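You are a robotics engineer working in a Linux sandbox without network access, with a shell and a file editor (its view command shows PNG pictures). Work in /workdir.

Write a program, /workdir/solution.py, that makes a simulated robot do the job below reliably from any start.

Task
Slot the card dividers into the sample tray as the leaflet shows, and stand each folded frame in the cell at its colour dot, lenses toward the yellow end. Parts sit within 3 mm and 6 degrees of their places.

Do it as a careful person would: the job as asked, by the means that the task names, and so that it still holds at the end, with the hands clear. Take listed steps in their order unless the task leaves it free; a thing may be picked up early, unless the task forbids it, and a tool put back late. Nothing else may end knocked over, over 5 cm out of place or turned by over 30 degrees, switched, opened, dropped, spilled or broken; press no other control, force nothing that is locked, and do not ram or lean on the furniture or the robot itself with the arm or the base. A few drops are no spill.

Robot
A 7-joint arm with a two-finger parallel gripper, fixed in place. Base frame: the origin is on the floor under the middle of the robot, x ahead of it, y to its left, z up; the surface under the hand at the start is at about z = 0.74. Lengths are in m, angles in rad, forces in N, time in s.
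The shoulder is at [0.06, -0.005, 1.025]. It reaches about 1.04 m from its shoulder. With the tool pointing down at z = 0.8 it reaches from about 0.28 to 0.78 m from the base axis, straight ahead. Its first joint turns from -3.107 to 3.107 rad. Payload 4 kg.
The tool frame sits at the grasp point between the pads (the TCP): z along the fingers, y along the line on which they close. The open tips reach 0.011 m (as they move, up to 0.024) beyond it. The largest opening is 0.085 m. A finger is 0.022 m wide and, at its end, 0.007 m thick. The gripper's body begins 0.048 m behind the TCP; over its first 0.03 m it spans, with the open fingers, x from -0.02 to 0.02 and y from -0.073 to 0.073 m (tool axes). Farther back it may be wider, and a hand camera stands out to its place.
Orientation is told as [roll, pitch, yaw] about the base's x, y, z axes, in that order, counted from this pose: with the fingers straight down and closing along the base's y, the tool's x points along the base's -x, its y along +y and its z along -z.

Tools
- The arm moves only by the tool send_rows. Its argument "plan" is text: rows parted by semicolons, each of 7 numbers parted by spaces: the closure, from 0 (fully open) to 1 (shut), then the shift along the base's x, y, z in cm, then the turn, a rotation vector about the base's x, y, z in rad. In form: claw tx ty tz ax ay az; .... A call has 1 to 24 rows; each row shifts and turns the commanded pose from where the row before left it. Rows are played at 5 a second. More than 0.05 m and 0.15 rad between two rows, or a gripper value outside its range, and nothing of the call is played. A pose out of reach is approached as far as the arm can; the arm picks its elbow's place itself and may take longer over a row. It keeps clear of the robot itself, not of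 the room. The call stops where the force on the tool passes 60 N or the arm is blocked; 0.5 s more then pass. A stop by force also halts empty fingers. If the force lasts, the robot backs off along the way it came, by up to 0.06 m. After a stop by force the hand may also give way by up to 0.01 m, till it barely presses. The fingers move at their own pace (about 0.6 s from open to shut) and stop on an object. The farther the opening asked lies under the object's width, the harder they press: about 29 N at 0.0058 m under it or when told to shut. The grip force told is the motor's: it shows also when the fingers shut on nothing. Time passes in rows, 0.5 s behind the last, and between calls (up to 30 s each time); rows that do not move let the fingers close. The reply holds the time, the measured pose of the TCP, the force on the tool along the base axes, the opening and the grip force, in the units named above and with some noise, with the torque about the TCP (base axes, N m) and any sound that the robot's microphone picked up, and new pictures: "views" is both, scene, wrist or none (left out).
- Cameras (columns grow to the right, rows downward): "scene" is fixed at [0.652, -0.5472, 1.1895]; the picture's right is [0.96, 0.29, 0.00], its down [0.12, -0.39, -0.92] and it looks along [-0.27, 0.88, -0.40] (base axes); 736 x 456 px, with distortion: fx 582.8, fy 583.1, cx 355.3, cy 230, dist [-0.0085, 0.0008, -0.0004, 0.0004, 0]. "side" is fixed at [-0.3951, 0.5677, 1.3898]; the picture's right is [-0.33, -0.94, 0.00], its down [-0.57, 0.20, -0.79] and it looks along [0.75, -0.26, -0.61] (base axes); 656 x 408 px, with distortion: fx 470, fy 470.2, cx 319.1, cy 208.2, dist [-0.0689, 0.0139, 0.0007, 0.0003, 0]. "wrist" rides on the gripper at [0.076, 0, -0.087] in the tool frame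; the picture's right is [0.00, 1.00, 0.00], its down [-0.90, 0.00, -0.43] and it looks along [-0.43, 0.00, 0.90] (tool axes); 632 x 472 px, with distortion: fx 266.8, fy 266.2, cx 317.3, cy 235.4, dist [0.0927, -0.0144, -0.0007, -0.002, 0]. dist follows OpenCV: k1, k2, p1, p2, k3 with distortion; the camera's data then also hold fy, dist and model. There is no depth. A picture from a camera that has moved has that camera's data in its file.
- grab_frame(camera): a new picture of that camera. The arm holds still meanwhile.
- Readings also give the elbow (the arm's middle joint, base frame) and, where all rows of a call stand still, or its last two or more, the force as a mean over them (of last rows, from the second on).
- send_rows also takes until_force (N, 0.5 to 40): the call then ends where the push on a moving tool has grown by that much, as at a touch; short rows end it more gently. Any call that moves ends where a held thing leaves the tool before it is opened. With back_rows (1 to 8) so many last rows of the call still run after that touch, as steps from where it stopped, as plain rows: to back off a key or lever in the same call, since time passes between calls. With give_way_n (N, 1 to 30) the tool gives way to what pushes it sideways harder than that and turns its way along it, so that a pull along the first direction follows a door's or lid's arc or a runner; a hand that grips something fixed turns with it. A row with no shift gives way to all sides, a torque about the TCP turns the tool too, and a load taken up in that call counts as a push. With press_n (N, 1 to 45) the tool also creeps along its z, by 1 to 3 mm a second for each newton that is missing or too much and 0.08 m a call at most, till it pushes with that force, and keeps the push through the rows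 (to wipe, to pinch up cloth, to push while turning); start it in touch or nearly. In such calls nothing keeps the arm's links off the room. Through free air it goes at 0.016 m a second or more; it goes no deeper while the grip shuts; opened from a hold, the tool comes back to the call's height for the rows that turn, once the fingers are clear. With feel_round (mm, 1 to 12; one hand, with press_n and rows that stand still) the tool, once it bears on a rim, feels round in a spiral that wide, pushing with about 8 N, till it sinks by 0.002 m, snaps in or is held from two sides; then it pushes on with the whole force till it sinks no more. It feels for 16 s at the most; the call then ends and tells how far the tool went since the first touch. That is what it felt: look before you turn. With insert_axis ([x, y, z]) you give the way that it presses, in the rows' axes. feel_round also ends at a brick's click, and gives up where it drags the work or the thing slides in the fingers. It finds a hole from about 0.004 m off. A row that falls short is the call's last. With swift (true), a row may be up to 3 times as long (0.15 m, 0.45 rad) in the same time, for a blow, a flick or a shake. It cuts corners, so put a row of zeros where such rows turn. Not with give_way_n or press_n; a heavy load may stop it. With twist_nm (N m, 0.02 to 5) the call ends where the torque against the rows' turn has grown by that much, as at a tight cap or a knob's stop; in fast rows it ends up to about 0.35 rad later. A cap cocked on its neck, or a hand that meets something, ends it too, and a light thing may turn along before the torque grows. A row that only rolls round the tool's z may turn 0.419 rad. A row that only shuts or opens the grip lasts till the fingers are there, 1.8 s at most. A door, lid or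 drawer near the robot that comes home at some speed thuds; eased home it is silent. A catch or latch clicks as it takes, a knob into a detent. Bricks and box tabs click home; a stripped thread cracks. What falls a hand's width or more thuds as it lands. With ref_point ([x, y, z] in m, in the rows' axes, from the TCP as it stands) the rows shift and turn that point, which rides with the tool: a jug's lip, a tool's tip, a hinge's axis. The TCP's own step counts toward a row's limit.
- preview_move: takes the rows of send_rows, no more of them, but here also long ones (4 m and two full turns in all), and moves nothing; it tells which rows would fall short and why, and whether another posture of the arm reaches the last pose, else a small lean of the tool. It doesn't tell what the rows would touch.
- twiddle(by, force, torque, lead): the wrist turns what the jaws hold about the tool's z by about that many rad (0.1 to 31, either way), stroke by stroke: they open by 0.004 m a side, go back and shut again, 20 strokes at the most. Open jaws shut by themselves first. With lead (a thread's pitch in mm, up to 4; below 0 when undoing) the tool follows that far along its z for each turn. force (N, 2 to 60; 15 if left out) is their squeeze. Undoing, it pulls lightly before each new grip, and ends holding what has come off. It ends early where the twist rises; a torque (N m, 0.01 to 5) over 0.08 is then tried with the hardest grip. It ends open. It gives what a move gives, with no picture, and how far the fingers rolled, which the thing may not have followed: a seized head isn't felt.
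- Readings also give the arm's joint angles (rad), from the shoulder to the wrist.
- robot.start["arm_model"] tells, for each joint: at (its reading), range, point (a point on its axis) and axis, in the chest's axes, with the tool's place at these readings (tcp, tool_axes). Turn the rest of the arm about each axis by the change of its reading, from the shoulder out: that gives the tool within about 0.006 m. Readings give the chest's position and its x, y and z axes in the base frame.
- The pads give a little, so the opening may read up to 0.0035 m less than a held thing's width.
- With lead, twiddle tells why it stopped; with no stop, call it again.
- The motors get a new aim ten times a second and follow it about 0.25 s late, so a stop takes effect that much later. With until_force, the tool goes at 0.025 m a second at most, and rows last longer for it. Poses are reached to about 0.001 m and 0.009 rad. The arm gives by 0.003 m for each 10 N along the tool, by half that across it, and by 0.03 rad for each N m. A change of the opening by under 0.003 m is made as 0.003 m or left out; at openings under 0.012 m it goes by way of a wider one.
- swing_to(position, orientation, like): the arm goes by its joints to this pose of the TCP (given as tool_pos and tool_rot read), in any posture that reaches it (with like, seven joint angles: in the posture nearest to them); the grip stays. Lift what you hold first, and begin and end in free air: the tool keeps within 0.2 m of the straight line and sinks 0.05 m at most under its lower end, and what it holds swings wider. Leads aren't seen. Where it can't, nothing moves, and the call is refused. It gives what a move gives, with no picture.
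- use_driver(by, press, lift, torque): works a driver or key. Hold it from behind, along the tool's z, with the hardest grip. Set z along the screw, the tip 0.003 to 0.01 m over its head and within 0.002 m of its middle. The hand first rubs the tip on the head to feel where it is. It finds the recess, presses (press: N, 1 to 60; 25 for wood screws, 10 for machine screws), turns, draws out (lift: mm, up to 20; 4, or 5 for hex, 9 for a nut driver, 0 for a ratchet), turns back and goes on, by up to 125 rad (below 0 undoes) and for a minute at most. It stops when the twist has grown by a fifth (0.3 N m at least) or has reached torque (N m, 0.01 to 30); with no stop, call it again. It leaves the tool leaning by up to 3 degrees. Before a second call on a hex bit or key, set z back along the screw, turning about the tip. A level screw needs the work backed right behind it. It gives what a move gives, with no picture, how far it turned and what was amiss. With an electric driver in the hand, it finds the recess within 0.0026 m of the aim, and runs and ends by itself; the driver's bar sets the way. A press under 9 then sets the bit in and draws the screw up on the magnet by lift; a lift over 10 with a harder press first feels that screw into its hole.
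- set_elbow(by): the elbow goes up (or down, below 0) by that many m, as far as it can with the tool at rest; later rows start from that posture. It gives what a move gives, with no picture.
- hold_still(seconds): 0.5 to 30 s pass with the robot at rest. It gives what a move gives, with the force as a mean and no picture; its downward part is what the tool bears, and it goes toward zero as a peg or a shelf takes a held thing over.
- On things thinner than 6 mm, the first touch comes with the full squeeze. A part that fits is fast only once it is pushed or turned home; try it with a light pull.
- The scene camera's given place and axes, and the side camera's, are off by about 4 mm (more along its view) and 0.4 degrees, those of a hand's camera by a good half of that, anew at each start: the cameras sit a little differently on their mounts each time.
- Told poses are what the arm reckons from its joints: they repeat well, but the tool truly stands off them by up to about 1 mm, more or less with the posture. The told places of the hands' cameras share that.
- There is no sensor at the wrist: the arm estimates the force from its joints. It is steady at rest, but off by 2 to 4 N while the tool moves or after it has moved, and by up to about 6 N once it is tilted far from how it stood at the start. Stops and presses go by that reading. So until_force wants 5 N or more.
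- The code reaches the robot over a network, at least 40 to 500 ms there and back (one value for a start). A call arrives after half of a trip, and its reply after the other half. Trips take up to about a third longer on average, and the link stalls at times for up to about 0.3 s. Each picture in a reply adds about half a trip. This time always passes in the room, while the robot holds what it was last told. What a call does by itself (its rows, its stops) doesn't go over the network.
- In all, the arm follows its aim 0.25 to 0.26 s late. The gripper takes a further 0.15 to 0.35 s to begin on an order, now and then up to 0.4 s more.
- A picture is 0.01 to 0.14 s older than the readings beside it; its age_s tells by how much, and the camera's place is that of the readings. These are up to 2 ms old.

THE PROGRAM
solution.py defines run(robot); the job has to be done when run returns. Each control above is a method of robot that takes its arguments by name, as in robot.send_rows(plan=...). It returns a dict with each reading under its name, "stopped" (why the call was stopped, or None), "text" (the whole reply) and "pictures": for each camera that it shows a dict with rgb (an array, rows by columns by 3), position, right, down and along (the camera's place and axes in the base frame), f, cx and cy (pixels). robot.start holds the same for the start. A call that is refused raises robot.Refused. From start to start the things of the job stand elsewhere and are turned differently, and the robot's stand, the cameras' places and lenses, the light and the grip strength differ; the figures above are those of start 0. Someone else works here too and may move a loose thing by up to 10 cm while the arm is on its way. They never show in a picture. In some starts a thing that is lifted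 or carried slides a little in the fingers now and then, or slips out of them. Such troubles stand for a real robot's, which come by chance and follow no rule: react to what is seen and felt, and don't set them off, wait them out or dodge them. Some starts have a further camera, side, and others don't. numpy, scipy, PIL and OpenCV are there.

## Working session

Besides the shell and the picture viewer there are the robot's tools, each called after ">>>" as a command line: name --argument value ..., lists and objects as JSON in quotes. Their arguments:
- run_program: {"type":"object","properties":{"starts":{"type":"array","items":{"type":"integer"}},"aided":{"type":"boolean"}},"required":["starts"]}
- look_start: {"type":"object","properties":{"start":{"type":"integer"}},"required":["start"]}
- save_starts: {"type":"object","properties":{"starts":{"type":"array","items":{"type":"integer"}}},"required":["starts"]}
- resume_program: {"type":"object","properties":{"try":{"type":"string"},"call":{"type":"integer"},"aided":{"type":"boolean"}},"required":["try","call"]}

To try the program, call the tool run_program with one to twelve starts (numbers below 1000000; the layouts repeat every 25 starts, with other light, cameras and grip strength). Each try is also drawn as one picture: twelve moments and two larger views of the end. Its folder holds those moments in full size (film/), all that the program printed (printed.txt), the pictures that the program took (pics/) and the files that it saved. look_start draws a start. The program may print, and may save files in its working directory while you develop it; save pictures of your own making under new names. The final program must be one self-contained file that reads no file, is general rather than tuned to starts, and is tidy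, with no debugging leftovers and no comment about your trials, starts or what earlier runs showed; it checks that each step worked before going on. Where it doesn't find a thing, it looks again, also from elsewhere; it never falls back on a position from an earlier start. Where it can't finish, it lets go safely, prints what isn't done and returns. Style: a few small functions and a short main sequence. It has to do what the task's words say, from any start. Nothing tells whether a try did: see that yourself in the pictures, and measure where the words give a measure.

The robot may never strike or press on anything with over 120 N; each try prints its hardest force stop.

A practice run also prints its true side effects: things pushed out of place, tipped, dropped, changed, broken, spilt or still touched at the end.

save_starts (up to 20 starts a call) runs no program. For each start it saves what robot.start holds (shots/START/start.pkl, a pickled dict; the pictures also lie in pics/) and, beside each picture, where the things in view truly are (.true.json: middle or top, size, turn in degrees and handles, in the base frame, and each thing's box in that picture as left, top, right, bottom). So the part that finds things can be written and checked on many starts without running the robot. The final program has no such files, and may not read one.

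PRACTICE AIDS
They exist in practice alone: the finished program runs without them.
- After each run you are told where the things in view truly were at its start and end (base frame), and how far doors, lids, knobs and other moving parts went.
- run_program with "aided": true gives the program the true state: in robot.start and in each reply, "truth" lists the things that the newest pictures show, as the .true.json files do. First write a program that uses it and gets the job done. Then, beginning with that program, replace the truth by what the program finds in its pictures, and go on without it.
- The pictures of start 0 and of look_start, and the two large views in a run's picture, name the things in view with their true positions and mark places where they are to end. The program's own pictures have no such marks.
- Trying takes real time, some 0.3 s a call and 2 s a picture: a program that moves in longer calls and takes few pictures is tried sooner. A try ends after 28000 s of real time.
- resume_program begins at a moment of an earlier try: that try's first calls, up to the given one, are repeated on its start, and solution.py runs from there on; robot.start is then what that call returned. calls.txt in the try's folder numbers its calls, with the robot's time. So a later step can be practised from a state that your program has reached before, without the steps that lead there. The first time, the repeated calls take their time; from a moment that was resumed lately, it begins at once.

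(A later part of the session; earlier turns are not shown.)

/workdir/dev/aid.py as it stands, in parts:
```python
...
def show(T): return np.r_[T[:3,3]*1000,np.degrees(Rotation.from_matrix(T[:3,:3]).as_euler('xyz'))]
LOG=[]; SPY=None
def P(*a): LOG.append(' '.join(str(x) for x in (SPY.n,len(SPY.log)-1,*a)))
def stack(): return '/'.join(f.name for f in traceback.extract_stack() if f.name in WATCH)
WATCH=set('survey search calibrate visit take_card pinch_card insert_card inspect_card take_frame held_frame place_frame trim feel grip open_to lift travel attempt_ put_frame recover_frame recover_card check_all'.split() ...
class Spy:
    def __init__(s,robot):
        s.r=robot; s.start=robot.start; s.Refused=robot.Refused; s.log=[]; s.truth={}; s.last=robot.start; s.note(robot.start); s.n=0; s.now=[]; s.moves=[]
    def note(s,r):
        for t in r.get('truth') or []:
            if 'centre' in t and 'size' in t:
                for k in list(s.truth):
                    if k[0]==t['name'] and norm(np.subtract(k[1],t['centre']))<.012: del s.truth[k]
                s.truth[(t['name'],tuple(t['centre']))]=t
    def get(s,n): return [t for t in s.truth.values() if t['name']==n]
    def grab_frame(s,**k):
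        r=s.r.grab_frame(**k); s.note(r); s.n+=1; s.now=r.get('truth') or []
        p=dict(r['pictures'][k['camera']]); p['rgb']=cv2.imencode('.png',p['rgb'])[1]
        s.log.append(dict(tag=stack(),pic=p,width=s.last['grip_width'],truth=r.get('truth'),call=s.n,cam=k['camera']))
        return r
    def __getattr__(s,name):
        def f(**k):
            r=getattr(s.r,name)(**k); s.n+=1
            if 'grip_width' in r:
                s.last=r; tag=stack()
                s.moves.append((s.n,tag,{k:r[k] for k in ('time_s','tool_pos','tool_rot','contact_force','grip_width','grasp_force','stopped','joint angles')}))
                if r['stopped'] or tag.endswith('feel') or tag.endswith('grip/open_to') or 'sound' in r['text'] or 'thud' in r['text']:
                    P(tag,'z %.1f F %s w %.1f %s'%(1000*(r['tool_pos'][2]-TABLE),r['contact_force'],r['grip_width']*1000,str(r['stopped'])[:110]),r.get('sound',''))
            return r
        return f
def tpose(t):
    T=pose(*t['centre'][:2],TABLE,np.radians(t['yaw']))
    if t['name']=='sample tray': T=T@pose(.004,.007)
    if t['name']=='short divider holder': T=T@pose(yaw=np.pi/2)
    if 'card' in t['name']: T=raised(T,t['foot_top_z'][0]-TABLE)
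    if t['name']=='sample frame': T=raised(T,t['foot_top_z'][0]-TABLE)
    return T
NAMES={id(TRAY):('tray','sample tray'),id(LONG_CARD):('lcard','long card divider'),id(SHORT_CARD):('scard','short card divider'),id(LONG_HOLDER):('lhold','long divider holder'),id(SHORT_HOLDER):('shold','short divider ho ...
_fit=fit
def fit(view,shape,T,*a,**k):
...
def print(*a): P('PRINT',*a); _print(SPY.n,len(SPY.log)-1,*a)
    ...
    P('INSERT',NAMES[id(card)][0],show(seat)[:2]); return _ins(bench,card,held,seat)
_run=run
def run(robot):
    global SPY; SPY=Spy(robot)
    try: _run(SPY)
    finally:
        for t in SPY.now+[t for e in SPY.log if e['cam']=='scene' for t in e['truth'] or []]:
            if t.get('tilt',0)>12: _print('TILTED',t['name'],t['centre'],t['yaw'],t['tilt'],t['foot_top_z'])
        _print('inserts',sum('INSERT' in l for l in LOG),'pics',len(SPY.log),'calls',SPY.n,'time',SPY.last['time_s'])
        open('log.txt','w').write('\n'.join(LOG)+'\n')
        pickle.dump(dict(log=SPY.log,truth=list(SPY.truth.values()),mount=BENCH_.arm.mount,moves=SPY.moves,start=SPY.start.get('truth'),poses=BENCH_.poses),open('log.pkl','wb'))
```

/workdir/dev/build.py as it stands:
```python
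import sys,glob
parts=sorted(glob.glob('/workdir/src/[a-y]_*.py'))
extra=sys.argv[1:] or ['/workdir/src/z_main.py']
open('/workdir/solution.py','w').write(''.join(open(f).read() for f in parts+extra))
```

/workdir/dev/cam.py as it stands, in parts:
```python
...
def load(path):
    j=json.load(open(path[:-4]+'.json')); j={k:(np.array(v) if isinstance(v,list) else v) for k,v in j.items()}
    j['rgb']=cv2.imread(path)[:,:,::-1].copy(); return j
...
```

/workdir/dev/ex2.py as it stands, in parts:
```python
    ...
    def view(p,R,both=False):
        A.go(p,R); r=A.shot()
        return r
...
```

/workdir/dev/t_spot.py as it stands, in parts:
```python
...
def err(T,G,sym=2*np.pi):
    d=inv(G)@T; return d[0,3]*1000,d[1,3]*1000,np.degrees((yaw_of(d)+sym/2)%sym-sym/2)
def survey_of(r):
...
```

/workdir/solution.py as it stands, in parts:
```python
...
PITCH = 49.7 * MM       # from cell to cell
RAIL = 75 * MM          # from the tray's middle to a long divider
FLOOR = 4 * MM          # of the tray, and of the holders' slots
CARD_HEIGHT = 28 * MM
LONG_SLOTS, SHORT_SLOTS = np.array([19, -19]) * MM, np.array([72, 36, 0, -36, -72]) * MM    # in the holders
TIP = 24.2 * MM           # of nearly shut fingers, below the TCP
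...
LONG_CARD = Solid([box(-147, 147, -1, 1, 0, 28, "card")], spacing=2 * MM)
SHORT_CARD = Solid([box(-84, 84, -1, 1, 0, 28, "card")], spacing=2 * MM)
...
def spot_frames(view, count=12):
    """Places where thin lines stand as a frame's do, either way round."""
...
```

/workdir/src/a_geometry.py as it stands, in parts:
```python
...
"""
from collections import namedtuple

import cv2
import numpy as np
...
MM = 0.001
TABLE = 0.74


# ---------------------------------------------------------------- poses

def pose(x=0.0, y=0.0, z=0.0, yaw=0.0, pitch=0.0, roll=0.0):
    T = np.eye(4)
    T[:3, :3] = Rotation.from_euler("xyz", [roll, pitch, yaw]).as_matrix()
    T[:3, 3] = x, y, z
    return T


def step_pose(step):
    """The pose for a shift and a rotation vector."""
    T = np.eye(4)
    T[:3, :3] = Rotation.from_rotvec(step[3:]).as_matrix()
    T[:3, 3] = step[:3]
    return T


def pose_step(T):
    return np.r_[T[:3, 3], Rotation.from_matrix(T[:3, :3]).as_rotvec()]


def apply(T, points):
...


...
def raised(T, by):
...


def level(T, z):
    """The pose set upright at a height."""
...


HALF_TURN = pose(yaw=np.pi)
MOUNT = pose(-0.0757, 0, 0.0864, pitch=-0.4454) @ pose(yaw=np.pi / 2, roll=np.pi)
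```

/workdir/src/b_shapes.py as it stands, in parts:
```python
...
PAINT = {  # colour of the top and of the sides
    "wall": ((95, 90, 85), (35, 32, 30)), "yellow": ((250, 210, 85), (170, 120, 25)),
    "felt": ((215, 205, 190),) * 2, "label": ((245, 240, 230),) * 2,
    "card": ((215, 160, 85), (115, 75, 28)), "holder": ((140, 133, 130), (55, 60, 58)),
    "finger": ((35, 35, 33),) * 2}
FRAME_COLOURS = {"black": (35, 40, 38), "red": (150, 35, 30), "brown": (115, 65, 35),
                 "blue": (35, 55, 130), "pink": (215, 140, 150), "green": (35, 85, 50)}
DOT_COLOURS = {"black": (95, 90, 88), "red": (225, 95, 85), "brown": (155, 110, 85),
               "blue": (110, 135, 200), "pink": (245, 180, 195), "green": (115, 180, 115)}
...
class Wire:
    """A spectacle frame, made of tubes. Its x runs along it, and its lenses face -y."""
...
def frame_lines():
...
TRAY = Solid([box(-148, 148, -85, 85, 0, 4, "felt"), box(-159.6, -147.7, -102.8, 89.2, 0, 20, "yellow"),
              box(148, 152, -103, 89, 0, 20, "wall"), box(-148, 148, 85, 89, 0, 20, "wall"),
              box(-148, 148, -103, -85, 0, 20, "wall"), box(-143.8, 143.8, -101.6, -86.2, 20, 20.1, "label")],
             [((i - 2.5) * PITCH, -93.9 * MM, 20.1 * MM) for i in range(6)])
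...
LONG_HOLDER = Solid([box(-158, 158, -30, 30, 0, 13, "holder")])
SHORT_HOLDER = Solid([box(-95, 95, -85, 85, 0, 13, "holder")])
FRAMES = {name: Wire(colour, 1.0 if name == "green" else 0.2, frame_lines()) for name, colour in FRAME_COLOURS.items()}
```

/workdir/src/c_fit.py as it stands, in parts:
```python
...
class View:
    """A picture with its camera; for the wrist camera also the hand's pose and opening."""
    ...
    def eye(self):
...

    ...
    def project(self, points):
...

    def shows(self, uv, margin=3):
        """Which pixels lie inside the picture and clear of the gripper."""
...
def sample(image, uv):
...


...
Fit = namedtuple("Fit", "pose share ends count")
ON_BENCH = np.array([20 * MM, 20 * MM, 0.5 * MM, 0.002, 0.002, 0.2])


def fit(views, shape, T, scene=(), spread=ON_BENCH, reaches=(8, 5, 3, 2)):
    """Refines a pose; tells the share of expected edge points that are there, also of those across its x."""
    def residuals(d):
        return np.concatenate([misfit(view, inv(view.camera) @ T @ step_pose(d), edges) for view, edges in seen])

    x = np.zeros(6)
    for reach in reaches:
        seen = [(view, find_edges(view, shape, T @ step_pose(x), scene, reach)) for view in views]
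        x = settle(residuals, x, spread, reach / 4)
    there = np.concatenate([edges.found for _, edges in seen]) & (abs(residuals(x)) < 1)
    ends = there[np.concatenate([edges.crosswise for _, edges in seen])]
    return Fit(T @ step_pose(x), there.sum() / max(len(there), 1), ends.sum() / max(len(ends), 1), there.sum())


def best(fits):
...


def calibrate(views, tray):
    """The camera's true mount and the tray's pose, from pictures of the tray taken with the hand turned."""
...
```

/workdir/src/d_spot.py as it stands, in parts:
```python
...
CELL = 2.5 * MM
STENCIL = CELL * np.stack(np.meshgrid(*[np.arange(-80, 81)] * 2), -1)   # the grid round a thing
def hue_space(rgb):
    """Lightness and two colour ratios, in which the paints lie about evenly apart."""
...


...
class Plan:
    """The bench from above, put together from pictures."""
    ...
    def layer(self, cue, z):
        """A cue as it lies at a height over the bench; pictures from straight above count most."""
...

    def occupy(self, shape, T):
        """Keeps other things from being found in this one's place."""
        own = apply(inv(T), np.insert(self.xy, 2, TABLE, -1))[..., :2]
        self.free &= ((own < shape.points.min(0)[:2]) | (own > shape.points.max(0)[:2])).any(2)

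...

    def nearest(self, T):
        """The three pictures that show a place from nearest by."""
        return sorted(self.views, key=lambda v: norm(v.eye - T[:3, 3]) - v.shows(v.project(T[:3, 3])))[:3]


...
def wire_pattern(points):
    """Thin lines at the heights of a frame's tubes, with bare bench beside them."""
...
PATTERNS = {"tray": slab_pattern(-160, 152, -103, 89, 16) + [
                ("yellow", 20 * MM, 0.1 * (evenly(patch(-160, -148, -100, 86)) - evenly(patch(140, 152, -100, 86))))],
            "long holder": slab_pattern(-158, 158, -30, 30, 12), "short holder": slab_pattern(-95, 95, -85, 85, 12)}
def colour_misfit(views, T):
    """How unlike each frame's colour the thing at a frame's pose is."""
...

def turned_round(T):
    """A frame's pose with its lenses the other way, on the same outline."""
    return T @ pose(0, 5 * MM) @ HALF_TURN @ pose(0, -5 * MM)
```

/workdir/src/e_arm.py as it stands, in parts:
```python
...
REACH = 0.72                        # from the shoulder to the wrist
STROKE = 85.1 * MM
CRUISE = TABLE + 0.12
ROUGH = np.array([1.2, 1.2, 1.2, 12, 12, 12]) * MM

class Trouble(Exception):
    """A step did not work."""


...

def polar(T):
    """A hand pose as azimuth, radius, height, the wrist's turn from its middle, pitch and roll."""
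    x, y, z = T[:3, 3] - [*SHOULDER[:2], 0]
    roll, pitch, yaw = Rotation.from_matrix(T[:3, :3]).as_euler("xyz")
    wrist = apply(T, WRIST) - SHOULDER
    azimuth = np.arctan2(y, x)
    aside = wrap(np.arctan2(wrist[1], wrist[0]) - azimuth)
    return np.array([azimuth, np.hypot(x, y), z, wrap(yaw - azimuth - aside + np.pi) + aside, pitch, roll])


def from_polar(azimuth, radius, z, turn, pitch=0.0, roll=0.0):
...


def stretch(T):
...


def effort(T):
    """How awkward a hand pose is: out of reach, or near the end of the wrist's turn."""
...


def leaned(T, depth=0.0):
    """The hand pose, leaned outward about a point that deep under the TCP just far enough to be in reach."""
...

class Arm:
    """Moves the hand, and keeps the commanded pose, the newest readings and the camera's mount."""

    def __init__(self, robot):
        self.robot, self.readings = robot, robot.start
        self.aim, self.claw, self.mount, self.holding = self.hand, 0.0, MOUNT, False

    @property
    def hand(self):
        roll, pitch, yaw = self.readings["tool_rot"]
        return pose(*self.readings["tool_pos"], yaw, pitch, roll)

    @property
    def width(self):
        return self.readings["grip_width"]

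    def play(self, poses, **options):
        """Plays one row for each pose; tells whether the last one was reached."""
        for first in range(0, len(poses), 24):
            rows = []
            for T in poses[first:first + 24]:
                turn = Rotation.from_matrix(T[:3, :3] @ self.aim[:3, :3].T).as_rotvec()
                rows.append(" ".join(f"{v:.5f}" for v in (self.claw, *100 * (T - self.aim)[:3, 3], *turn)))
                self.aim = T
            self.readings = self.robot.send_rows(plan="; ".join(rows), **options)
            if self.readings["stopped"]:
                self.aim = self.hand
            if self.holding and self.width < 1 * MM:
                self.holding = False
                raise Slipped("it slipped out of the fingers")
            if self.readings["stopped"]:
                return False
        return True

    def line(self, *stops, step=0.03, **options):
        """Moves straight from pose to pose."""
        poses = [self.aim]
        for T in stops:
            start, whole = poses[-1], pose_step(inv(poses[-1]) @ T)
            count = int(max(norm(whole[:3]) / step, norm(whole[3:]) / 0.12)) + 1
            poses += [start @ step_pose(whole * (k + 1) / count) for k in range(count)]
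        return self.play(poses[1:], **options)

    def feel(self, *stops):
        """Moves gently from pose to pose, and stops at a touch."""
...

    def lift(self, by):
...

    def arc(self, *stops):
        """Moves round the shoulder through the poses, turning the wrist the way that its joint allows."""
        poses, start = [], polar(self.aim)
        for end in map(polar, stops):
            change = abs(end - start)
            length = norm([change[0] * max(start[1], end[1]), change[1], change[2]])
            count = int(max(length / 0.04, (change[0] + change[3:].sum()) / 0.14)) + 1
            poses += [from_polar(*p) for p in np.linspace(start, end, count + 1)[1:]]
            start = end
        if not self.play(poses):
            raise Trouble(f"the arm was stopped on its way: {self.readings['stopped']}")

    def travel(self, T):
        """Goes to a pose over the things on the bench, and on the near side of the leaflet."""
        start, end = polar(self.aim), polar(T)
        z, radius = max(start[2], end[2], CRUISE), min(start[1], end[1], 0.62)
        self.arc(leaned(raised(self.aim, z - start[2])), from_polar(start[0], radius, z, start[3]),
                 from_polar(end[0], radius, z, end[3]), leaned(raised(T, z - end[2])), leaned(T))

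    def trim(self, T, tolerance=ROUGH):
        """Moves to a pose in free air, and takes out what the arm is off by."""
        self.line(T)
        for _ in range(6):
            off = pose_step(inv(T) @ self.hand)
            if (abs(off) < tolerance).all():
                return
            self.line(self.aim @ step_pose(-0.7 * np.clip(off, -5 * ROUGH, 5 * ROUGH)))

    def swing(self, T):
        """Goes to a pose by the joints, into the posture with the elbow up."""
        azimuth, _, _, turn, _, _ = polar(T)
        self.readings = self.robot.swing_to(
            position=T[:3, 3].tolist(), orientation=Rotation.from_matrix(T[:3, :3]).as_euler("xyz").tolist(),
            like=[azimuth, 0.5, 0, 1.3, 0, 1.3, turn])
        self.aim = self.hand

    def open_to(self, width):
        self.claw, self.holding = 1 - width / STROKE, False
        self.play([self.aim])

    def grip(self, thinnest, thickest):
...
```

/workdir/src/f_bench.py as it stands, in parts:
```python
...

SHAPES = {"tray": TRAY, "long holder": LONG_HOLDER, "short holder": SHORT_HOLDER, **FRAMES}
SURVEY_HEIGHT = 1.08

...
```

```bash
cd /workdir; grep -h "insert_card/visit tray [0-9.]* 0\.[0-4]" -r runs/01[01]*/log.txt -H | cut -c1-170; python3 - <<'E'
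s=open('src/b_shapes.py').read()
s=s.replace('''FRAMES = {name: Wire(colour, 1.0 if name == "green" else 0.2, frame_lines()) for name, colour in FRAME_COLOURS.items()}''',
'''FRAMES = {name: Wire(colour, {"green": 1.0, "pink": 0.0}.get(name, 0.15), frame_lines())
          for name, colour in FRAME_COLOURS.items()}
SHAPES = {"tray": TRAY, "long holder": LONG_HOLDER, "short holder": SHORT_HOLDER, **FRAMES}''')
open('src/b_shapes.py','w').write(s)

s=open('src/d_spot.py').read()
old=s[s.index('    def occupy'):s.index('    def nearest')]
new='''    def beside(self, shape, T):
        """The places that lie clear of a thing."""
        own = apply(inv(level(T, TABLE)), np.insert(self.xy, 2, TABLE, -1))[..., :2]
        points = apply(inv(level(T, TABLE)) @ T, shape.points)[:, :2]
        return ((own < points.min(0) - 5 * MM) | (own > points.max(0) + 5 * MM)).any(2)

    def matches(self, pattern, shape, rest, count):
        """The poses at which a pattern of (cue, height, stencil) answers best, as (score, pose)."""
        stencils = np.float32(np.dstack([stencil for _, _, stencil in pattern]))
        half = int(norm(STENCIL[stencils.any(2)], axis=1).max() / CELL) + 1
        layers = np.pad(np.dstack([self.layer(cue, z) for cue, z, _ in pattern]), ((half,) * 2, (half,) * 2, (0, 0)))
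        top, yaw = np.zeros(self.free.shape, np.float32), np.zeros(self.free.shape)
        for turn in range(0, 360, 4):
            matrix = cv2.getRotationMatrix2D((80, 80), -turn, 1) + [[0, 0, half - 80]] * 2
            score = cv2.matchTemplate(layers, cv2.warpAffine(stencils, matrix, (2 * half + 1,) * 2), cv2.TM_CCORR)
            yaw[score > top] = np.radians(turn)
            top = np.maximum(top, score * self.free)
        for _ in range(count):
            at = np.unravel_index(top.argmax(), top.shape)
            T = pose(*self.xy[at], TABLE, yaw[at]) @ rest
            yield top[at], T
            top *= self.beside(shape, T)

'''
s=s.replace(old,new)
s=s[:s.index('def turned_round')]+'''def spot_frames(plan, scene, rests):
    """The best fit for each colour of frame that shows on the bench."""
    fits, shape = {}, FRAMES["black"]
    for rest in rests:
        for score, T in plan.matches(wire_pattern(apply(rest, shape.points)), shape, rest, 10):
            if score > 0.25:
                views = plan.nearest(T)
                colour = list(FRAMES)[colour_misfit(views, T).argmin()]
                fits.setdefault(colour, []).append(fit(views, FRAMES[colour], T, scene, leeway(T), (4, 3, 2)))
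    return {colour: best(found) for colour, found in fits.items()}


def spot(views, rests):
    """The poses of the things that show in pictures of the bench."""
    plan, poses = Plan(views), {}
    for name, pattern in PATTERNS.items():
        for score, T in plan.matches(pattern, SHAPES[name], STANDING, 1):
            if score > 0.78:
                poses[name] = level(fit(plan.nearest(T), SHAPES[name], T, reaches=(5, 3, 2)).pose, TABLE)
                plan.free &= plan.beside(SHAPES[name], T)
    frames = spot_frames(plan, [(SHAPES[name], T) for name, T in poses.items()], rests)
    return poses | {colour: found.pose for colour, found in frames.items() if found.share > 0.33}


def read_dots(views, tray):
    """The colours of the tray's dots, from its yellow end on."""
    def colours(view, points):
        return np.median(sample(view.rgb, view.project(apply(tray, points[:, None] + blot))), axis=1)

    blot = np.array([[x, y, 0] for x in (-2, 0, 2) for y in (-2, 0, 2)]) * MM
    dots, label = TRAY.dots, TRAY.dots + np.sign(-TRAY.dots) * [15 * MM, 0, 0]
    seen = [np.where(view.shows(view.project(apply(tray, dots)), 20)[:, None],
                     colours(view, dots) / colours(view, label) * PAINT["label"][0], np.nan) for view in views]
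    if np.isnan(seen).all(0).any():
        raise Trouble("the tray's dots did not all show")
    unlike = norm(hue_space(np.nanmean(seen, 0))[:, None] - hue_space(list(DOT_COLOURS.values())), axis=2)
    return [list(DOT_COLOURS)[k] for k in linear_sum_assignment(unlike ** 2)[1]]
'''
open('src/d_spot.py','w').write(s)

s=open('src/c_fit.py').read()
s=s.replace('''ON_BENCH = np.array([20 * MM, 20 * MM, 0.5 * MM, 0.002, 0.002, 0.2])
''','''ON_BENCH = np.array([20, 20, 0.5, 2, 2, 200]) * MM     # how far a guess may be off, in its own axes
LYING = np.array([20, 2, 20, 50, 200, 50]) * MM


def upright(T):
    return T[2, 2] > 0.9


def leeway(T):
    return ON_BENCH if upright(T) else LYING
''')
open('src/c_fit.py','w').write(s)
s=open('src/b_shapes.py').read()
s+='''STANDING = pose()
FALLEN = (pose(z=7 * MM, roll=np.pi / 2), pose(z=16.2 * MM, roll=-np.pi / 2) @ pose(yaw=np.radians(8)))
'''
open('src/b_shapes.py','w').write(s)
s=open('src/e_arm.py').read()
old=s[s.index('class Trouble'):s.index('def polar')]
s=s.replace(old,''); open('src/e_arm.py','w').write(s)
s=open('src/a_geometry.py').read()
s=s.replace('''TABLE = 0.74

''','''TABLE = 0.74


class Trouble(Exception):
    """A step did not work."""

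''',1); open('src/a_geometry.py','w').write(s)
s=open('src/f_bench.py').read()
s=s.replace('''SHAPES = {"tray": TRAY, "long holder": LONG_HOLDER, "short holder": SHORT_HOLDER, **FRAMES}
''',''); open('src/f_bench.py','w').write(s)
E
cd dev; cat > t_spot2.py <<'E'
from t_spot import *
def one(r):
    cv2.setNumThreads(1)
    views,G=survey_of(r); t0=time.time(); P=spot(views,[STANDING]); out=r[14:]
    for n in SHAPES:
        out+=' %s(%.0f %.0f %.0f)'%(n[:3],*err(P[n],G[n],np.pi if 'holder' in n else 2*np.pi)) if n in P else ' MISSING '+n
    L=pickle.load(open(r+'/log.pkl','rb')); E=[e for e in L['log'] if e['tag']=='calibrate']
    vs=[View(dict(e['pic'],rgb=cv2.imdecode(e['pic']['rgb'],1)),L['mount'],e['width']) for e in E]
    d=read_dots(vs,G['tray'])
    return out+' dots '+('ok' if d==list(FRAMES) else str(d))+' t %.0f'%(time.time()-t0)
if __name__=='__main__':
    R=sorted(sum([glob.glob(f'/workdir/runs/{a}*') for a in sys.argv[1:]],[]))
    for o in Pool(2).imap(one,R): print(o,flush=True)
E
OMP_NUM_THREADS=1 python3 t_spot2.py 009 010_start[123] 011_start[4-9] 011_start1[0-4]
```

```text
runs/010_start19/log.txt:37 14 insert_card/insert_card/visit tray 0.92 0.00 97 d [ 0.92 -0.93  0.6  -0.07 -0.01  0.1 ] true 0.1 1.4 -0.6 yaw -0.1 tilt 0
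runs/010_start19/log.txt:60 24 insert_card/insert_card/visit tray 0.94 0.00 93 d [-0.34 -1.45  0.71 -0.07  0.    0.11] true 0.3 1.4 -0.7 yaw -0.1 tilt 0multiprocessing.pool.RemoteTraceback: 
"""
Traceback (most recent call last):
  File "/workdir/dev/t_spot2.py", line 9, in one
    d=read_dots(vs,G['tray'])
  File "/workdir/src/d_spot.py", line 154, in read_dots
    raise Trouble("the tray's dots did not all show")
lib.Trouble: the tray's dots did not all show
"""

The above exception was the direct cause of the following exception:

Traceback (most recent call last):
  File "/workdir/dev/t_spot2.py", line 13, in <module>
    for o in Pool(2).imap(one,R): print(o,flush=True)
             ~~~~~~~~~~~~^^^^^^^
lib.Trouble: the tray's dots did not all show
```

```bash
cd /workdir; python3 - <<'E'
s=open('src/d_spot.py').read()
s=s[:s.index('def read_dots')]+'''def read_dots(view, tray):
    """The colours of the tray's dots, from its yellow end on."""
    def colours(points):
        blot = np.array([[x, y, 0] for x in (-2, 0, 2) for y in (-2, 0, 2)]) * MM
        return np.median(sample(view.rgb, view.project(apply(tray, points[:, None] + blot))), axis=1)

    if not view.shows(view.project(apply(tray, TRAY.dots)), 8).all():
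        raise Trouble("the tray's dots did not all show")
    seen = colours(TRAY.dots) / colours(TRAY.dots - np.sign(TRAY.dots) * [15 * MM, 0, 0]) * PAINT["label"][0]
    unlike = norm(hue_space(seen)[:, None] - hue_space(list(DOT_COLOURS.values())), axis=2)
    return [list(DOT_COLOURS)[k] for k in linear_sum_assignment(unlike ** 2)[1]]
'''
open('src/d_spot.py','w').write(s)
s=open('src/c_fit.py').read()
s=s.replace("ends.sum() / max(len(ends), 1), there.sum())","(ends.sum() + 1) / (len(ends) + 1), there.sum())")
open('src/c_fit.py','w').write(s)

s=open('src/e_arm.py').read()
old=s[s.index('class Arm:'):s.index('    def line(')]
new='''class Arm:
    """Moves the hand; keeps the commanded pose, the newest readings and where the held thing came from."""

    def __init__(self, robot):
        self.robot, self.readings = robot, robot.start
        self.aim, self.claw, self.mount, self.taken_at = self.hand, 0.0, MOUNT, None

    @property
    def hand(self):
        roll, pitch, yaw = self.readings["tool_rot"]
        return pose(*self.readings["tool_pos"], yaw, pitch, roll)

    @property
    def width(self):
        return self.readings["grip_width"]

    def play(self, poses, **options):
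        """Plays one row for each pose; tells whether the last one was reached."""
        for first in range(0, len(poses), 24):
            rows = []
            for T in poses[first:first + 24]:
                turn = Rotation.from_matrix(T[:3, :3] @ self.aim[:3, :3].T).as_rotvec()
                rows.append(" ".join(f"{v:.5f}" for v in (self.claw, *100 * (T - self.aim)[:3, 3], *turn)))
                self.aim = T
            self.readings = self.robot.send_rows(plan="; ".join(rows), **options)
            short = self.readings["stopped"] or (abs(pose_step(inv(self.aim) @ self.hand)) > 8 * ROUGH).any()
            if short:
                self.aim = self.hand
            if self.taken_at is not None and self.width < 1 * MM:
                self.taken_at = None
                raise Trouble("it slipped out of the fingers")
            if short:
                return False
        return True

'''
s=s.replace(old,new)
old=s[s.index('    def arc('):]
new='''    def arc(self, *stops):
        """Moves round the shoulder through the poses, turning the wrist the way that its joint allows."""
        poses, start = [], polar(self.aim)
        for end in map(polar, stops):
            change = abs(end - start)
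            length = norm([change[0] * max(start[1], end[1]), change[1], change[2]])
            count = int(max(length / 0.04, (change[0] + change[3:].sum()) / 0.14)) + 1
            poses += [from_polar(*p) for p in np.linspace(start, end, count + 1)[1:]]
            start = end
        if not self.play(poses):
            raise Trouble("the arm did not get there")

    def travel(self, T):
        """Goes to a pose over the things on the bench, and on the near side of the leaflet."""
        start, end = polar(self.aim), polar(T)
        z, radius, way = max(start[2], end[2]), min(start[1], end[1], 0.62), []
        if norm((T - self.aim)[:2, 3]) > 0.12 or norm((end - start)[3:]) > 0.6:
            z = max(z, CRUISE)
            way = [from_polar(azimuth, radius, z, turn) for azimuth, _, _, turn, _, _ in (start, end)]
        self.arc(leaned(raised(self.aim, z - start[2])), *way, leaned(raised(T, z - end[2])), leaned(T))

    def trim(self, T, tolerance=ROUGH):
        """Moves to a pose in free air, and takes out what the arm is off by."""
        self.line(T)
        for _ in range(6):
            off = pose_step(inv(T) @ self.hand)
            if (abs(off) > 8 * ROUGH).any():
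                raise Trouble("the arm did not get there")
            if (abs(off) < tolerance).all():
                return
            self.line(self.aim @ step_pose(-0.7 * off))

    def swing(self, T):
        """Goes to a pose by the joints, into the posture with the elbow up."""
        azimuth, _, _, turn, _, _ = polar(T)
        self.readings = self.robot.swing_to(
            position=T[:3, 3].tolist(), orientation=Rotation.from_matrix(T[:3, :3]).as_euler("xyz").tolist(),
            like=[azimuth, 0.5, 0, 1.3, 0, 1.3, turn])
        self.aim = self.hand

    def open_to(self, width):
        self.claw, self.taken_at = 1 - width / STROKE, None
        self.play([self.aim])

    def grip(self, thinnest, thickest):
        """Shuts the fingers, and checks that what they hold is as thick as it should be."""
        before = self.width
        self.open_to(0)
        if not thinnest < self.width < thickest:
            self.open_to(before)
            raise Trouble("the fingers missed it")
        self.taken_at = self.aim

    def release(self, gap):
        """Opens the fingers by so much, and draws them out."""
        self.open_to(self.width + gap)
        self.line(leaned(self.aim @ pose(z=0.045)))

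    def back_off(self):
        """Puts a held thing back where it came from, and takes the hand up."""
        with suppress(Trouble):
            if self.taken_at is not None:
                self.travel(raised(self.taken_at, 0.05))
                self.feel(self.taken_at)
                self.release(8 * MM)
        self.lift(max(0.02, CRUISE - self.aim[2, 3]))

    def look(self):
        return View(self.robot.grab_frame(camera="wrist")["pictures"]["wrist"], self.mount, self.width)
'''
s=s.replace(old,new); open('src/e_arm.py','w').write(s)
s=open('src/a_geometry.py').read()
s=s.replace("from collections import namedtuple\n","from collections import namedtuple\nfrom contextlib import suppress\n"); open('src/a_geometry.py','w').write(s)
E
cat > src/f_bench.py <<'E'


# ---------------------------------------------------------------- where things are

SURVEY_HEIGHT = 1.08


class Bench:
    """Keeps the things' poses and the cards in them, and looks for a thing that is not where it was."""

    def __init__(self, arm):
        self.arm, self.poses, self.dots = arm, {}, []
        self.cards = {"tray": [], "long holder": [(LONG_CARD, pose(0, y, FLOOR)) for y in LONG_SLOTS],
                      "short holder": [(SHORT_CARD, pose(0, y, FLOOR)) for y in SHORT_SLOTS]}

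    def scene(self, name):
        """A tray or holder with its cards."""
        T = self.poses[name]
        return [(SHAPES[name], T)] + [(card, T @ place) for card, place in self.cards[name]]

    def survey(self, attempt):
        """Pictures of the whole bench from above the leaflet, from another side at each attempt."""
        arm, views = self.arm, []
        radius, turn = ((0.55, np.pi / 2), (0.6, -np.pi / 2), (0.5, 0))[attempt % 3]
        if "tray" in self.poses:
            azimuths = polar(self.poses["tray"])[0] + np.radians(range(-72, 55, 18))
        else:
            azimuths = np.radians(range(-40 - 36 * attempt, 105 + 18 * attempt, 18))
        arm.travel(from_polar(polar(arm.aim)[0], radius, SURVEY_HEIGHT, turn))
        for azimuth in azimuths:
            arm.arc(from_polar(azimuth, radius, SURVEY_HEIGHT, turn))
            views.append(arm.look())
        return views

    def locate(self, name):
        """A thing's pose; where it is not known, the whole bench is searched."""
        for attempt in range(3):
            if name not in self.poses:
                for other, T in spot(self.survey(attempt), (STANDING, *FALLEN) if name in FRAMES else [STANDING]).items():
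                    self.poses.setdefault(other, T)
        if name not in self.poses:
            raise Trouble(f"the {name}{' frame' * (name in FRAMES)} was not found")
        return self.poses[name]

    def measure(self, name, view, others=()):
        """Fits a thing near its last pose; tells whether it is there."""
        T = self.poses[name]
        if name in FRAMES:
            found = fit_frame([view], name, T, [part for other in self.cards if other in self.poses
                                                for part in self.scene(other)], leeway(T))
            there, T = found.share > 0.42, found.pose
        else:
            found = fit([view], SHAPES[name], T, [*self.scene(name)[1:], *others])
            there, T = found.share > 0.5 and found.ends > 0.3, level(found.pose, TABLE)
        if there and found.count > 30:
            self.poses[name] = T
        return there and found.count > 30

    def visit(self, name, stance, held=None):
        """Takes the hand to a pose given in a thing's frame, and measures the thing from there."""
        for _ in range(3):
            self.arm.travel(self.locate(name) @ stance)
            view = self.arm.look()
            if self.measure(name, view, [(held[0], view.hand @ held[1])] if held else []):
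                return view
            del self.poses[name]
            if name in FRAMES:
                break
        raise Trouble(f"the {name} did not show where it was")

    def easiest(self, name, stances):
        return min(stances, key=lambda stance: effort(self.locate(name) @ stance))

    def get_ready(self):
        """Finds the tray, the camera's true mount and the colours of the dots."""
        arm, views = self.arm, []
        arm.lift(SURVEY_HEIGHT - arm.aim[2, 3])
        arm.swing(from_polar(polar(arm.hand)[0], 0.5, SURVEY_HEIGHT, np.pi / 2))
        self.poses.clear()
        azimuth, radius = polar(self.locate("tray"))[:2]
        for turn in (1.7, 0, -1.7):
            arm.travel(from_polar(azimuth, min(radius, 0.62), TABLE + 0.2, turn))
            views.append(arm.look())
        mount, tray = calibrate(views, self.poses["tray"])
        if min(fit([view], TRAY, tray, reaches=(2,)).share for view in views) < 0.6:
            raise Trouble("the pictures of the tray do not agree")
        arm.mount, self.poses["tray"] = mount, level(tray, TABLE)
        stances = [pose(*TRAY.dots.mean(0), yaw) @ pose(0.05, 0, 0.11) for yaw in (np.pi / 2, -np.pi / 2)]
        self.dots = read_dots(self.visit("tray", self.easiest("tray", stances)), self.poses["tray"])
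E
cat >> src/c_fit.py <<'E'


def fit_frame(views, colour, T, scene, spread):
    """Fits a frame from several places along its length, as its long tubes look alike from all."""
    return best(fit(views, FRAMES[colour], T @ pose(along * MM), scene, spread, (12, 8, 5, 3, 2)) for along in (-7, 0, 7))
E
cat > src/g_cards.py <<'E'


# ---------------------------------------------------------------- the dividers

WALL = 16 * MM      # from the tray's floor to its rim
IN_SLOT = np.array([3, 2, 0.3, 3, 2, 8]) * MM
IN_FINGERS = np.array([5, 2, 0.5, 5, 5, 10]) * MM
UNSEATED = np.array([2, 1, 10, 30, 60, 5]) * MM


class Divider:
    """A card that goes from its holder into one of the tray's seats (its ways round in the same slots)."""

    def __init__(self, bench, name, card, holder, seats):
        self.bench, self.arm, self.name = bench, bench.arm, name
        self.card, self.half, self.holder, self.seats = card, card.boxes[0][1][0], holder, seats
        self.seat, self.slot, self.unseated = seats[0], None, None

    def grip(self, pitch=0.0, tips=11.5 * MM):
        """The hand in the card's frame, where the camera looks straight down on the card's end."""
        return pose(87 * MM - self.half, 0, tips + 11 * MM * np.sin(pitch), pitch=pitch) @ pose(z=TIP)

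    def pinch(self, T, grip):
        """Takes the card by its faces; gives its pose in the hand."""
        self.arm.trim(leaned(T @ grip, TIP))
        self.arm.grip(1 * MM, 4 * MM)
        held = inv(self.arm.hand) @ T
        self.arm.lift(0.05)
        return held

    def inspect(self, name, place):
        """The fit of a card at a place in the tray or holder, seen from its side."""
        bench = self.bench
        view = bench.visit(name, bench.easiest(name, [place @ pose(z=0.1, yaw=yaw) for yaw in (np.pi / 2, -np.pi / 2)]))
        guesses = [pose(z=(a + b) / 2, pitch=(a - b) / 2 / self.half) for a in (0, 15 * MM) for b in (0, 15 * MM)]
        return best(fit([view], self.card, bench.poses[name] @ place @ guess, bench.scene(name), UNSEATED, (6, 4, 2))
                    for guess in guesses)

    def take(self):
        """Takes the next card from the holder, with a grip that also suits a seat."""
        bench, arm, left = self.bench, self.arm, self.bench.cards[self.holder]
        if not left:
            raise Trouble("its holder is empty")
        self.slot = left[0]
        left.append(left.pop(0))
        options = [(self.slot[1] @ flip, self.grip(pitch), seat, 3 * pitch) for pitch in np.radians(range(0, 26, 2))
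                   for flip in (np.eye(4), HALF_TURN) for seat in self.seats]
        holder, tray = bench.locate(self.holder), bench.locate("tray")
        slot, grip, self.seat, _ = min(
            options, key=lambda o: effort(raised(holder @ o[0] @ o[1], 0.02)) + effort(tray @ o[2] @ o[1]) + o[3])
        arm.open_to(20 * MM)
        bench.visit(self.holder, raised(slot @ grip, 0.07))
        T = bench.poses[self.holder] @ slot
        arm.trim(leaned(raised(T @ grip, 0.025)))
        found = fit([arm.look()], self.card, T, bench.scene(self.holder)[:1], IN_SLOT, (5, 3, 2))
        if found.share > 0.5:
            return self.pinch(level(found.pose, TABLE + FLOOR), grip)
        found = self.inspect(self.holder, slot)
        if found.share < 0.6:
            raise Trouble("no card shows in the holder's slot")
        arm.travel(raised(found.pose @ grip, 0.03))
        return self.pinch(found.pose, grip)

    def tilted(self, along, z):
        """The card over its seat, with the end under the camera that high and the other end higher."""
        return pose(along - self.half, 0, z, pitch=np.radians(-2)) @ pose(self.half)

    def insert(self, held):
        """Lines the held card up with its seat, lowers it in and lets go."""
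        bench, arm, card, seat = self.bench, self.arm, self.card, self.seat
        way = [pose(z=CARD_HEIGHT + 4 * MM), pose(z=0.5 * MM)] if card is SHORT_CARD else [
            self.tilted(2 * MM, WALL + 5 * MM), self.tilted(2 * MM, 10 * MM), self.tilted(-1.5 * MM, 10 * MM),
            pose(-1.5 * MM, 0, 8 * MM)]
        view = bench.visit("tray", pose(0, -0.7 * seat[1, 3]) @ seat @ pose(0.022, 0, 0.06) @ inv(held), (card, held))
        for reaches in ((14, 8, 4, 2), (3, 2)):
            held = inv(view.hand) @ fit([view], card, view.hand @ held, bench.scene("tray"), IN_FINGERS, reaches).pose
            over = leaned(bench.poses["tray"] @ seat @ way[0] @ inv(held), -held[2, 3])
            if len(reaches) > 2:
                arm.line(over)
                view = arm.look()
                bench.measure("tray", view, [(card, view.hand @ held)])
        arm.trim(over, np.array([0.35, 0.65, 1.2, 12, 6, 5]) * MM)
        home = bench.poses["tray"] @ seat
        arm.feel(*[home @ T @ inv(home @ way[0]) @ arm.aim for T in way[1:]])
        arm.open_to(13 * MM)
        arm.lift(0.05)

    def move(self):
        if self.unseated is None:
            return self.insert(self.take())
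        grip = self.grip(tips=18 * MM)
        self.arm.open_to(13 * MM)
        self.arm.travel(raised(self.unseated @ grip, 0.03))
        return self.insert(self.pinch(self.unseated, grip))

    def is_home(self):
        """Looks at the seat; keeps the pose of a card that stands in it too high."""
        bench, self.unseated = self.bench, None
        found = self.inspect("tray", self.seat)
        if found.share < 0.4 or found.count < 40:
            return False
        bench.cards[self.holder] = [entry for entry in bench.cards[self.holder] if entry is not self.slot]
        ends = apply(inv(bench.poses["tray"] @ self.seat) @ found.pose, np.array([[-1, 0, 0], [1, 0, 0]]) * self.half)
        if ends[:, 2].max() > 2.5 * MM:
            self.unseated = found.pose
            return False
        bench.cards["tray"].append((self.card, self.seat))
        return True


def dividers(bench):
    """The long dividers go in first, and the short ones across them."""
    return [Divider(bench, f"long divider {n + 1}", LONG_CARD, "long holder", [pose(0, y, FLOOR, np.pi)])
            for n, y in enumerate((RAIL, -RAIL))] + [
            Divider(bench, f"short divider {n + 1}", SHORT_CARD, "short holder",
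                    [pose((n - 2) * PITCH, 0, FLOOR, yaw) for yaw in (np.pi / 2, -np.pi / 2)]) for n in range(5)]
E
cat > src/h_frames.py <<'E'


# ---------------------------------------------------------------- the frames

LOOSE = np.array([5, 3, 3, 150, 100, 100]) * MM
FINE = np.array([0.7, 0.7, 1.2, 12, 12, 12]) * MM
MIDDLE = pose(0, 5 * MM, 32 * MM)       # between a frame's bridge and its outer temple
STAGE = 13 * MM                         # the top of the empty short holder


def bridge_grip(flip, pitch, roll):
    """The hand in a standing frame's axes, with one finger before the bridge and one behind the temples."""
    return MIDDLE @ pose(yaw=flip) @ pose(pitch=pitch, roll=roll) @ pose(z=TIP - 9 * MM)


def best_bridge_grip(T, target):
    """The most upright grip with which the hand reaches the frame and, if it can, the target."""
    options = [(flip, pitch, roll) for flip in (0, np.pi) for pitch in np.radians(range(-28, 29, 2))
               for roll in np.radians(range(-24, 25, 3))]
    return bridge_grip(*min(options, key=lambda o: effort(T @ bridge_grip(*o)) + 2.5 * o[1] ** 2 + 5 * o[2] ** 2
                            + min(1.5, effort(target @ bridge_grip(*o[:2], 0)))))


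def lens_grip(T, side):
    """The hand in a fallen frame's axes, across a lens, leaning so that it can set the frame upright."""
    face_down = T[2, 1] > 0
    corner = pose(side * 34.6 * MM, -6 * MM, 21 * MM, np.pi / 2) if face_down else pose(
        side * 34.6 * MM, 4 * MM, 23 * MM, -np.pi / 2)
    return corner @ pose(pitch=np.radians(71)) @ pose(11 * MM, 0, 20 * MM)


def aside(T, grip):
    """A stance over a frame and to one side of it, from where its rims show."""
    sides = [pose(*(inv(T)[:3, :3] @ [0, 0, 0.06])) @ grip @ pose(0.03, y) for y in (0.055, -0.055)]
    return min(sides, key=lambda stance: stretch(T @ stance))


class Frame:
    """A frame that goes into the cell at its dot, with its lenses toward the yellow end."""

    def __init__(self, bench, colour, index):
        self.bench, self.arm, self.colour, self.name = bench, bench.arm, colour, f"{colour} frame"
        self.cell = pose((index - 2.5) * PITCH - 7.3 * MM, 0, FLOOR, -np.pi / 2)
        self.in_cell = None

    def pinch(self, T, grip, opening, lift):
        """Comes down on the frame along the fingers and takes it; gives its pose in the hand."""
        arm = self.arm
        arm.open_to(opening)
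        over = leaned(T @ grip, TIP) @ pose(z=0.03)
        arm.travel(leaned(over))
        arm.trim(leaned(over), FINE)
        if not arm.feel(leaned(T @ grip, TIP) @ inv(leaned(over)) @ arm.aim):
            raise Trouble("the fingers met something on their way down")
        arm.grip(opening - 15 * MM, opening - 2 * MM)
        held = inv(arm.hand) @ T
        arm.lift(lift)
        return held

    def in_hand(self, view, held, scene):
        """Measures how the frame sits in the fingers, which may have set it square to them."""
        roll = Rotation.from_matrix(held[:3, :3]).as_euler("xyz")[0] * upright(held)
        guesses = [held @ MIDDLE @ pose(roll=-roll * share) @ inv(MIDDLE) for share in (0, 0.5, 1)[:1 + 2 * (abs(roll) > 0.05)]]
        found = best(fit_frame([view], self.colour, view.hand @ guess, scene, LOOSE) for guess in guesses)
        return inv(view.hand) @ found.pose if found.share > 0.4 else held

    def set_down(self, T, held, height):
        """Lowers the held frame from a height until it stands, and lets go."""
        arm = self.arm
        arm.trim(raised(T @ inv(held), height), FINE)
        arm.feel(raised(arm.aim, -height - 3 * MM))
        arm.release(6 * MM)

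    def carry(self, name, place, held):
        """Carries the held frame to a place on the tray or the holder."""
        bench = self.bench
        view = bench.visit(name, raised(place @ inv(held), 0.045))
        held = self.in_hand(view, held, bench.scene(name))
        self.set_down(bench.poses[name] @ place, held, 0.033)
        bench.poses[self.colour] = bench.poses[name] @ place

    def stage(self, held):
        """Stands the held frame on the empty short holder, from where it can be taken afresh."""
        if self.bench.cards["short holder"]:
            raise Trouble("there is no free place to set it down")
        holder = self.bench.locate("short holder")

        def cost(place):
            hand = holder @ place @ inv(held)
            return effort(raised(hand, 0.045)) + abs(polar(hand)[3])

        self.carry("short holder", min((pose(z=STAGE, yaw=yaw) for yaw in np.radians(range(0, 360, 5))), key=cost), held)

    def take(self):
        """Takes the frame from where it stands or lies."""
        bench, colour = self.bench, self.colour
        T, target = bench.locate(colour), bench.locate("tray") @ self.cell
        grip = best_bridge_grip(T, target) if upright(T) else lens_grip(T, -1)
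        bench.visit(colour, aside(T, grip))
        T = bench.poses[colour]
        held = self.pinch(T, grip, 33 * MM if upright(T) else 63 * MM, 0.06)
        return self.in_hand(self.arm.look(), held, ())

    def move(self):
        bench = self.bench
        target = bench.locate("tray") @ self.cell
        if self.in_cell is not None:
            held = self.pinch(self.in_cell, best_bridge_grip(self.in_cell, target), 31 * MM, 5 * MM)
            return self.set_down(target, held, 5 * MM)
        held = self.take()
        if not upright(held @ pose()) and held[2, 2] < 0.7 or stretch(raised(target @ inv(held), 0.033)) > REACH + 5 * MM:
            self.stage(held)
            held = self.take()
        return self.carry("tray", self.cell, held)

    def is_home(self):
        """Looks into the cell; keeps the pose of the frame if it stands there."""
        bench, self.in_cell = self.bench, None
        stances = [self.cell @ aside(bench.locate("tray") @ self.cell, bridge_grip(flip, 0, 0)) for flip in (0, np.pi)]
        view = bench.visit("tray", bench.easiest("tray", stances))
        target = bench.poses["tray"] @ self.cell
        found = fit_frame([view], self.colour, target, bench.scene("tray"), ON_BENCH)
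        if found.share < 0.45:
            return False
        self.in_cell, off = found.pose, pose_step(inv(target) @ found.pose)
        return norm(off[:2]) < 1.8 * MM and abs(off[5]) < np.radians(3)
E
cat > src/z_main.py <<'E'


# ---------------------------------------------------------------- the job

TRIES = 6


def attempt(arm, step):
    """Runs a step; where it goes wrong, backs off and gives the reason."""
    try:
        step()
    except (Trouble, arm.robot.Refused) as trouble:
        arm.back_off()
        return str(trouble)
    return None


def place(arm, part):
    """Moves a part until it is seen at its place; gives the reason where it never is."""
    for _ in range(TRIES):
        reason = attempt(arm, part.move) or "it does not sit at its place"
        with suppress(Trouble):
            if part.is_home():
                return None
    return reason


def run(robot):
    arm = Arm(robot)
    bench = Bench(arm)
    if all(attempt(arm, bench.get_ready) for _ in range(3)):
        print("Not done: nothing is placed, as the tray was not made out.")
        return
    frames = [Frame(bench, colour, index) for index, colour in enumerate(bench.dots)]
    undone = {part.name: place(arm, part) for part in dividers(bench) + frames}
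    for frame in frames:
        if not undone[frame.name] and not frame.is_home():
            undone[frame.name] = place(arm, frame)
    arm.lift(0.12)
    for name, reason in undone.items():
        if reason:
            print(f"Not done: {name}: {reason}.")
E
python3 - <<'E'
s=open('/workdir/dev/aid.py').read()
a=s.index("WATCH=set"); b=s.index("class Spy")
s=s[:a]+"WATCH=set('survey locate get_ready visit take pinch insert inspect is_home in_hand carry stage set_down trim feel grip open_to lift travel back_off release shift'.split())\n"+s[b:]
a=s.index("_fit=fit"); b=s.index("_run=run")
s=s[:a]+'''_fit=fit; _best=best; _ff=fit_frame; QUIET=[0]
def note(shape,T,f):
    nm,tn=NAMES.get(id(shape),('?','?'))
    c=[t for t in SPY.now if t['name']==tn]; e=''
    if c:
        t=min(c,key=lambda t:norm((tpose(t)-f.pose)[:3,3])); d=show(inv(f.pose)@tpose(t)); e='true %.1f %.1f %.1f yaw %.1f tilt %d'%(*d[:3],(d[5]+90)%180-90,t['tilt'])
    SPY.log[-1].setdefault('fits',[]).append((nm,T,f.pose,f.share,f.ends,f.count))
    P(stack(),nm,'%.2f %.2f %d'%f[1:],'d',show(inv(T)@f.pose),e)
def fit(views,shape,T,*a,**k):
    f=_fit(views,shape,T,*a,**k)
    if not QUIET[0] and not stack().endswith('locate'): note(shape,T,f)
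    return f
def fit_frame(views,colour,T,*a):
    QUIET[0]=1; f=_ff(views,colour,T,*a); QUIET[0]=0; note(FRAMES[colour],T,f); return f
_print=print
def print(*a): P('PRINT',*a); _print(SPY.n,len(SPY.log)-1,*a)
_Bench=Bench.__init__
def _init(self,arm):
    global BENCH_; BENCH_=self; _Bench(self,arm)
Bench.__init__=_init
_spot=spot
def spot(views,rests):
    r=_spot(views,rests); P('SPOT',{k:list(map(int,show(T))) for k,T in r.items()})
    if SPY.n>30 or len(r)<9: print('SEARCH',stack(),len(r),[k for k,T in r.items() if not upright(T)])
    return r
_ti=Trouble.__init__
def _tinit(self,m): _ti(self,m); print('TROUBLE',stack(),m)
Trouble.__init__=_tinit
def _wrap(cls):
    mv,ih=cls.move,cls.is_home
    def move(self): P('MOVE',self.name); SPY.parts.append(self.name); return mv(self)
    def is_home(self):
        r=ih(self); P('HOME',self.name,r); return r
    cls.move,cls.is_home=move,is_home
_wrap(Divider); _wrap(Frame)
_stage=Frame.stage
def _st(self,*a): print('STAGE',self.name); return _stage(self,*a)
Frame.stage=_st
'''+s[b:]
s=s.replace("s.moves=[]","s.moves=[]; s.parts=[]").replace("_print('inserts',sum('INSERT' in l for l in LOG),","_print('again',[n for i,n in enumerate(SPY.parts) if n in SPY.parts[:i]],'dots',BENCH_.dots==list(FRAMES),")
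s=s.replace("        for t in SPY.now+[t for e in SPY.log if e['cam']=='scene' for t in e['truth'] or []]:","        for t in SPY.now:")
open('/workdir/dev/aid.py','w').write(s)
E
python3 dev/build.py src/z_main.py dev/aid.py; python3 -c "import solution"; wc -l solution.py
```

```text
1165 solution.py
```

```bash
cd /workdir; python3 - <<'E'
s=open('src/h_frames.py').read()
s=s.replace("if not upright(held @ pose()) and held[2, 2] < 0.7 or stretch","if not upright(held) or stretch")
open('src/h_frames.py','w').write(s)
s=open('src/c_fit.py').read()
s=s.replace("return T[2, 2] > 0.9","return T[2, 2] > 0.65")
open('src/c_fit.py','w').write(s)
E
python3 dev/build.py src/z_main.py dev/aid.py
```

```text
(no output)
```

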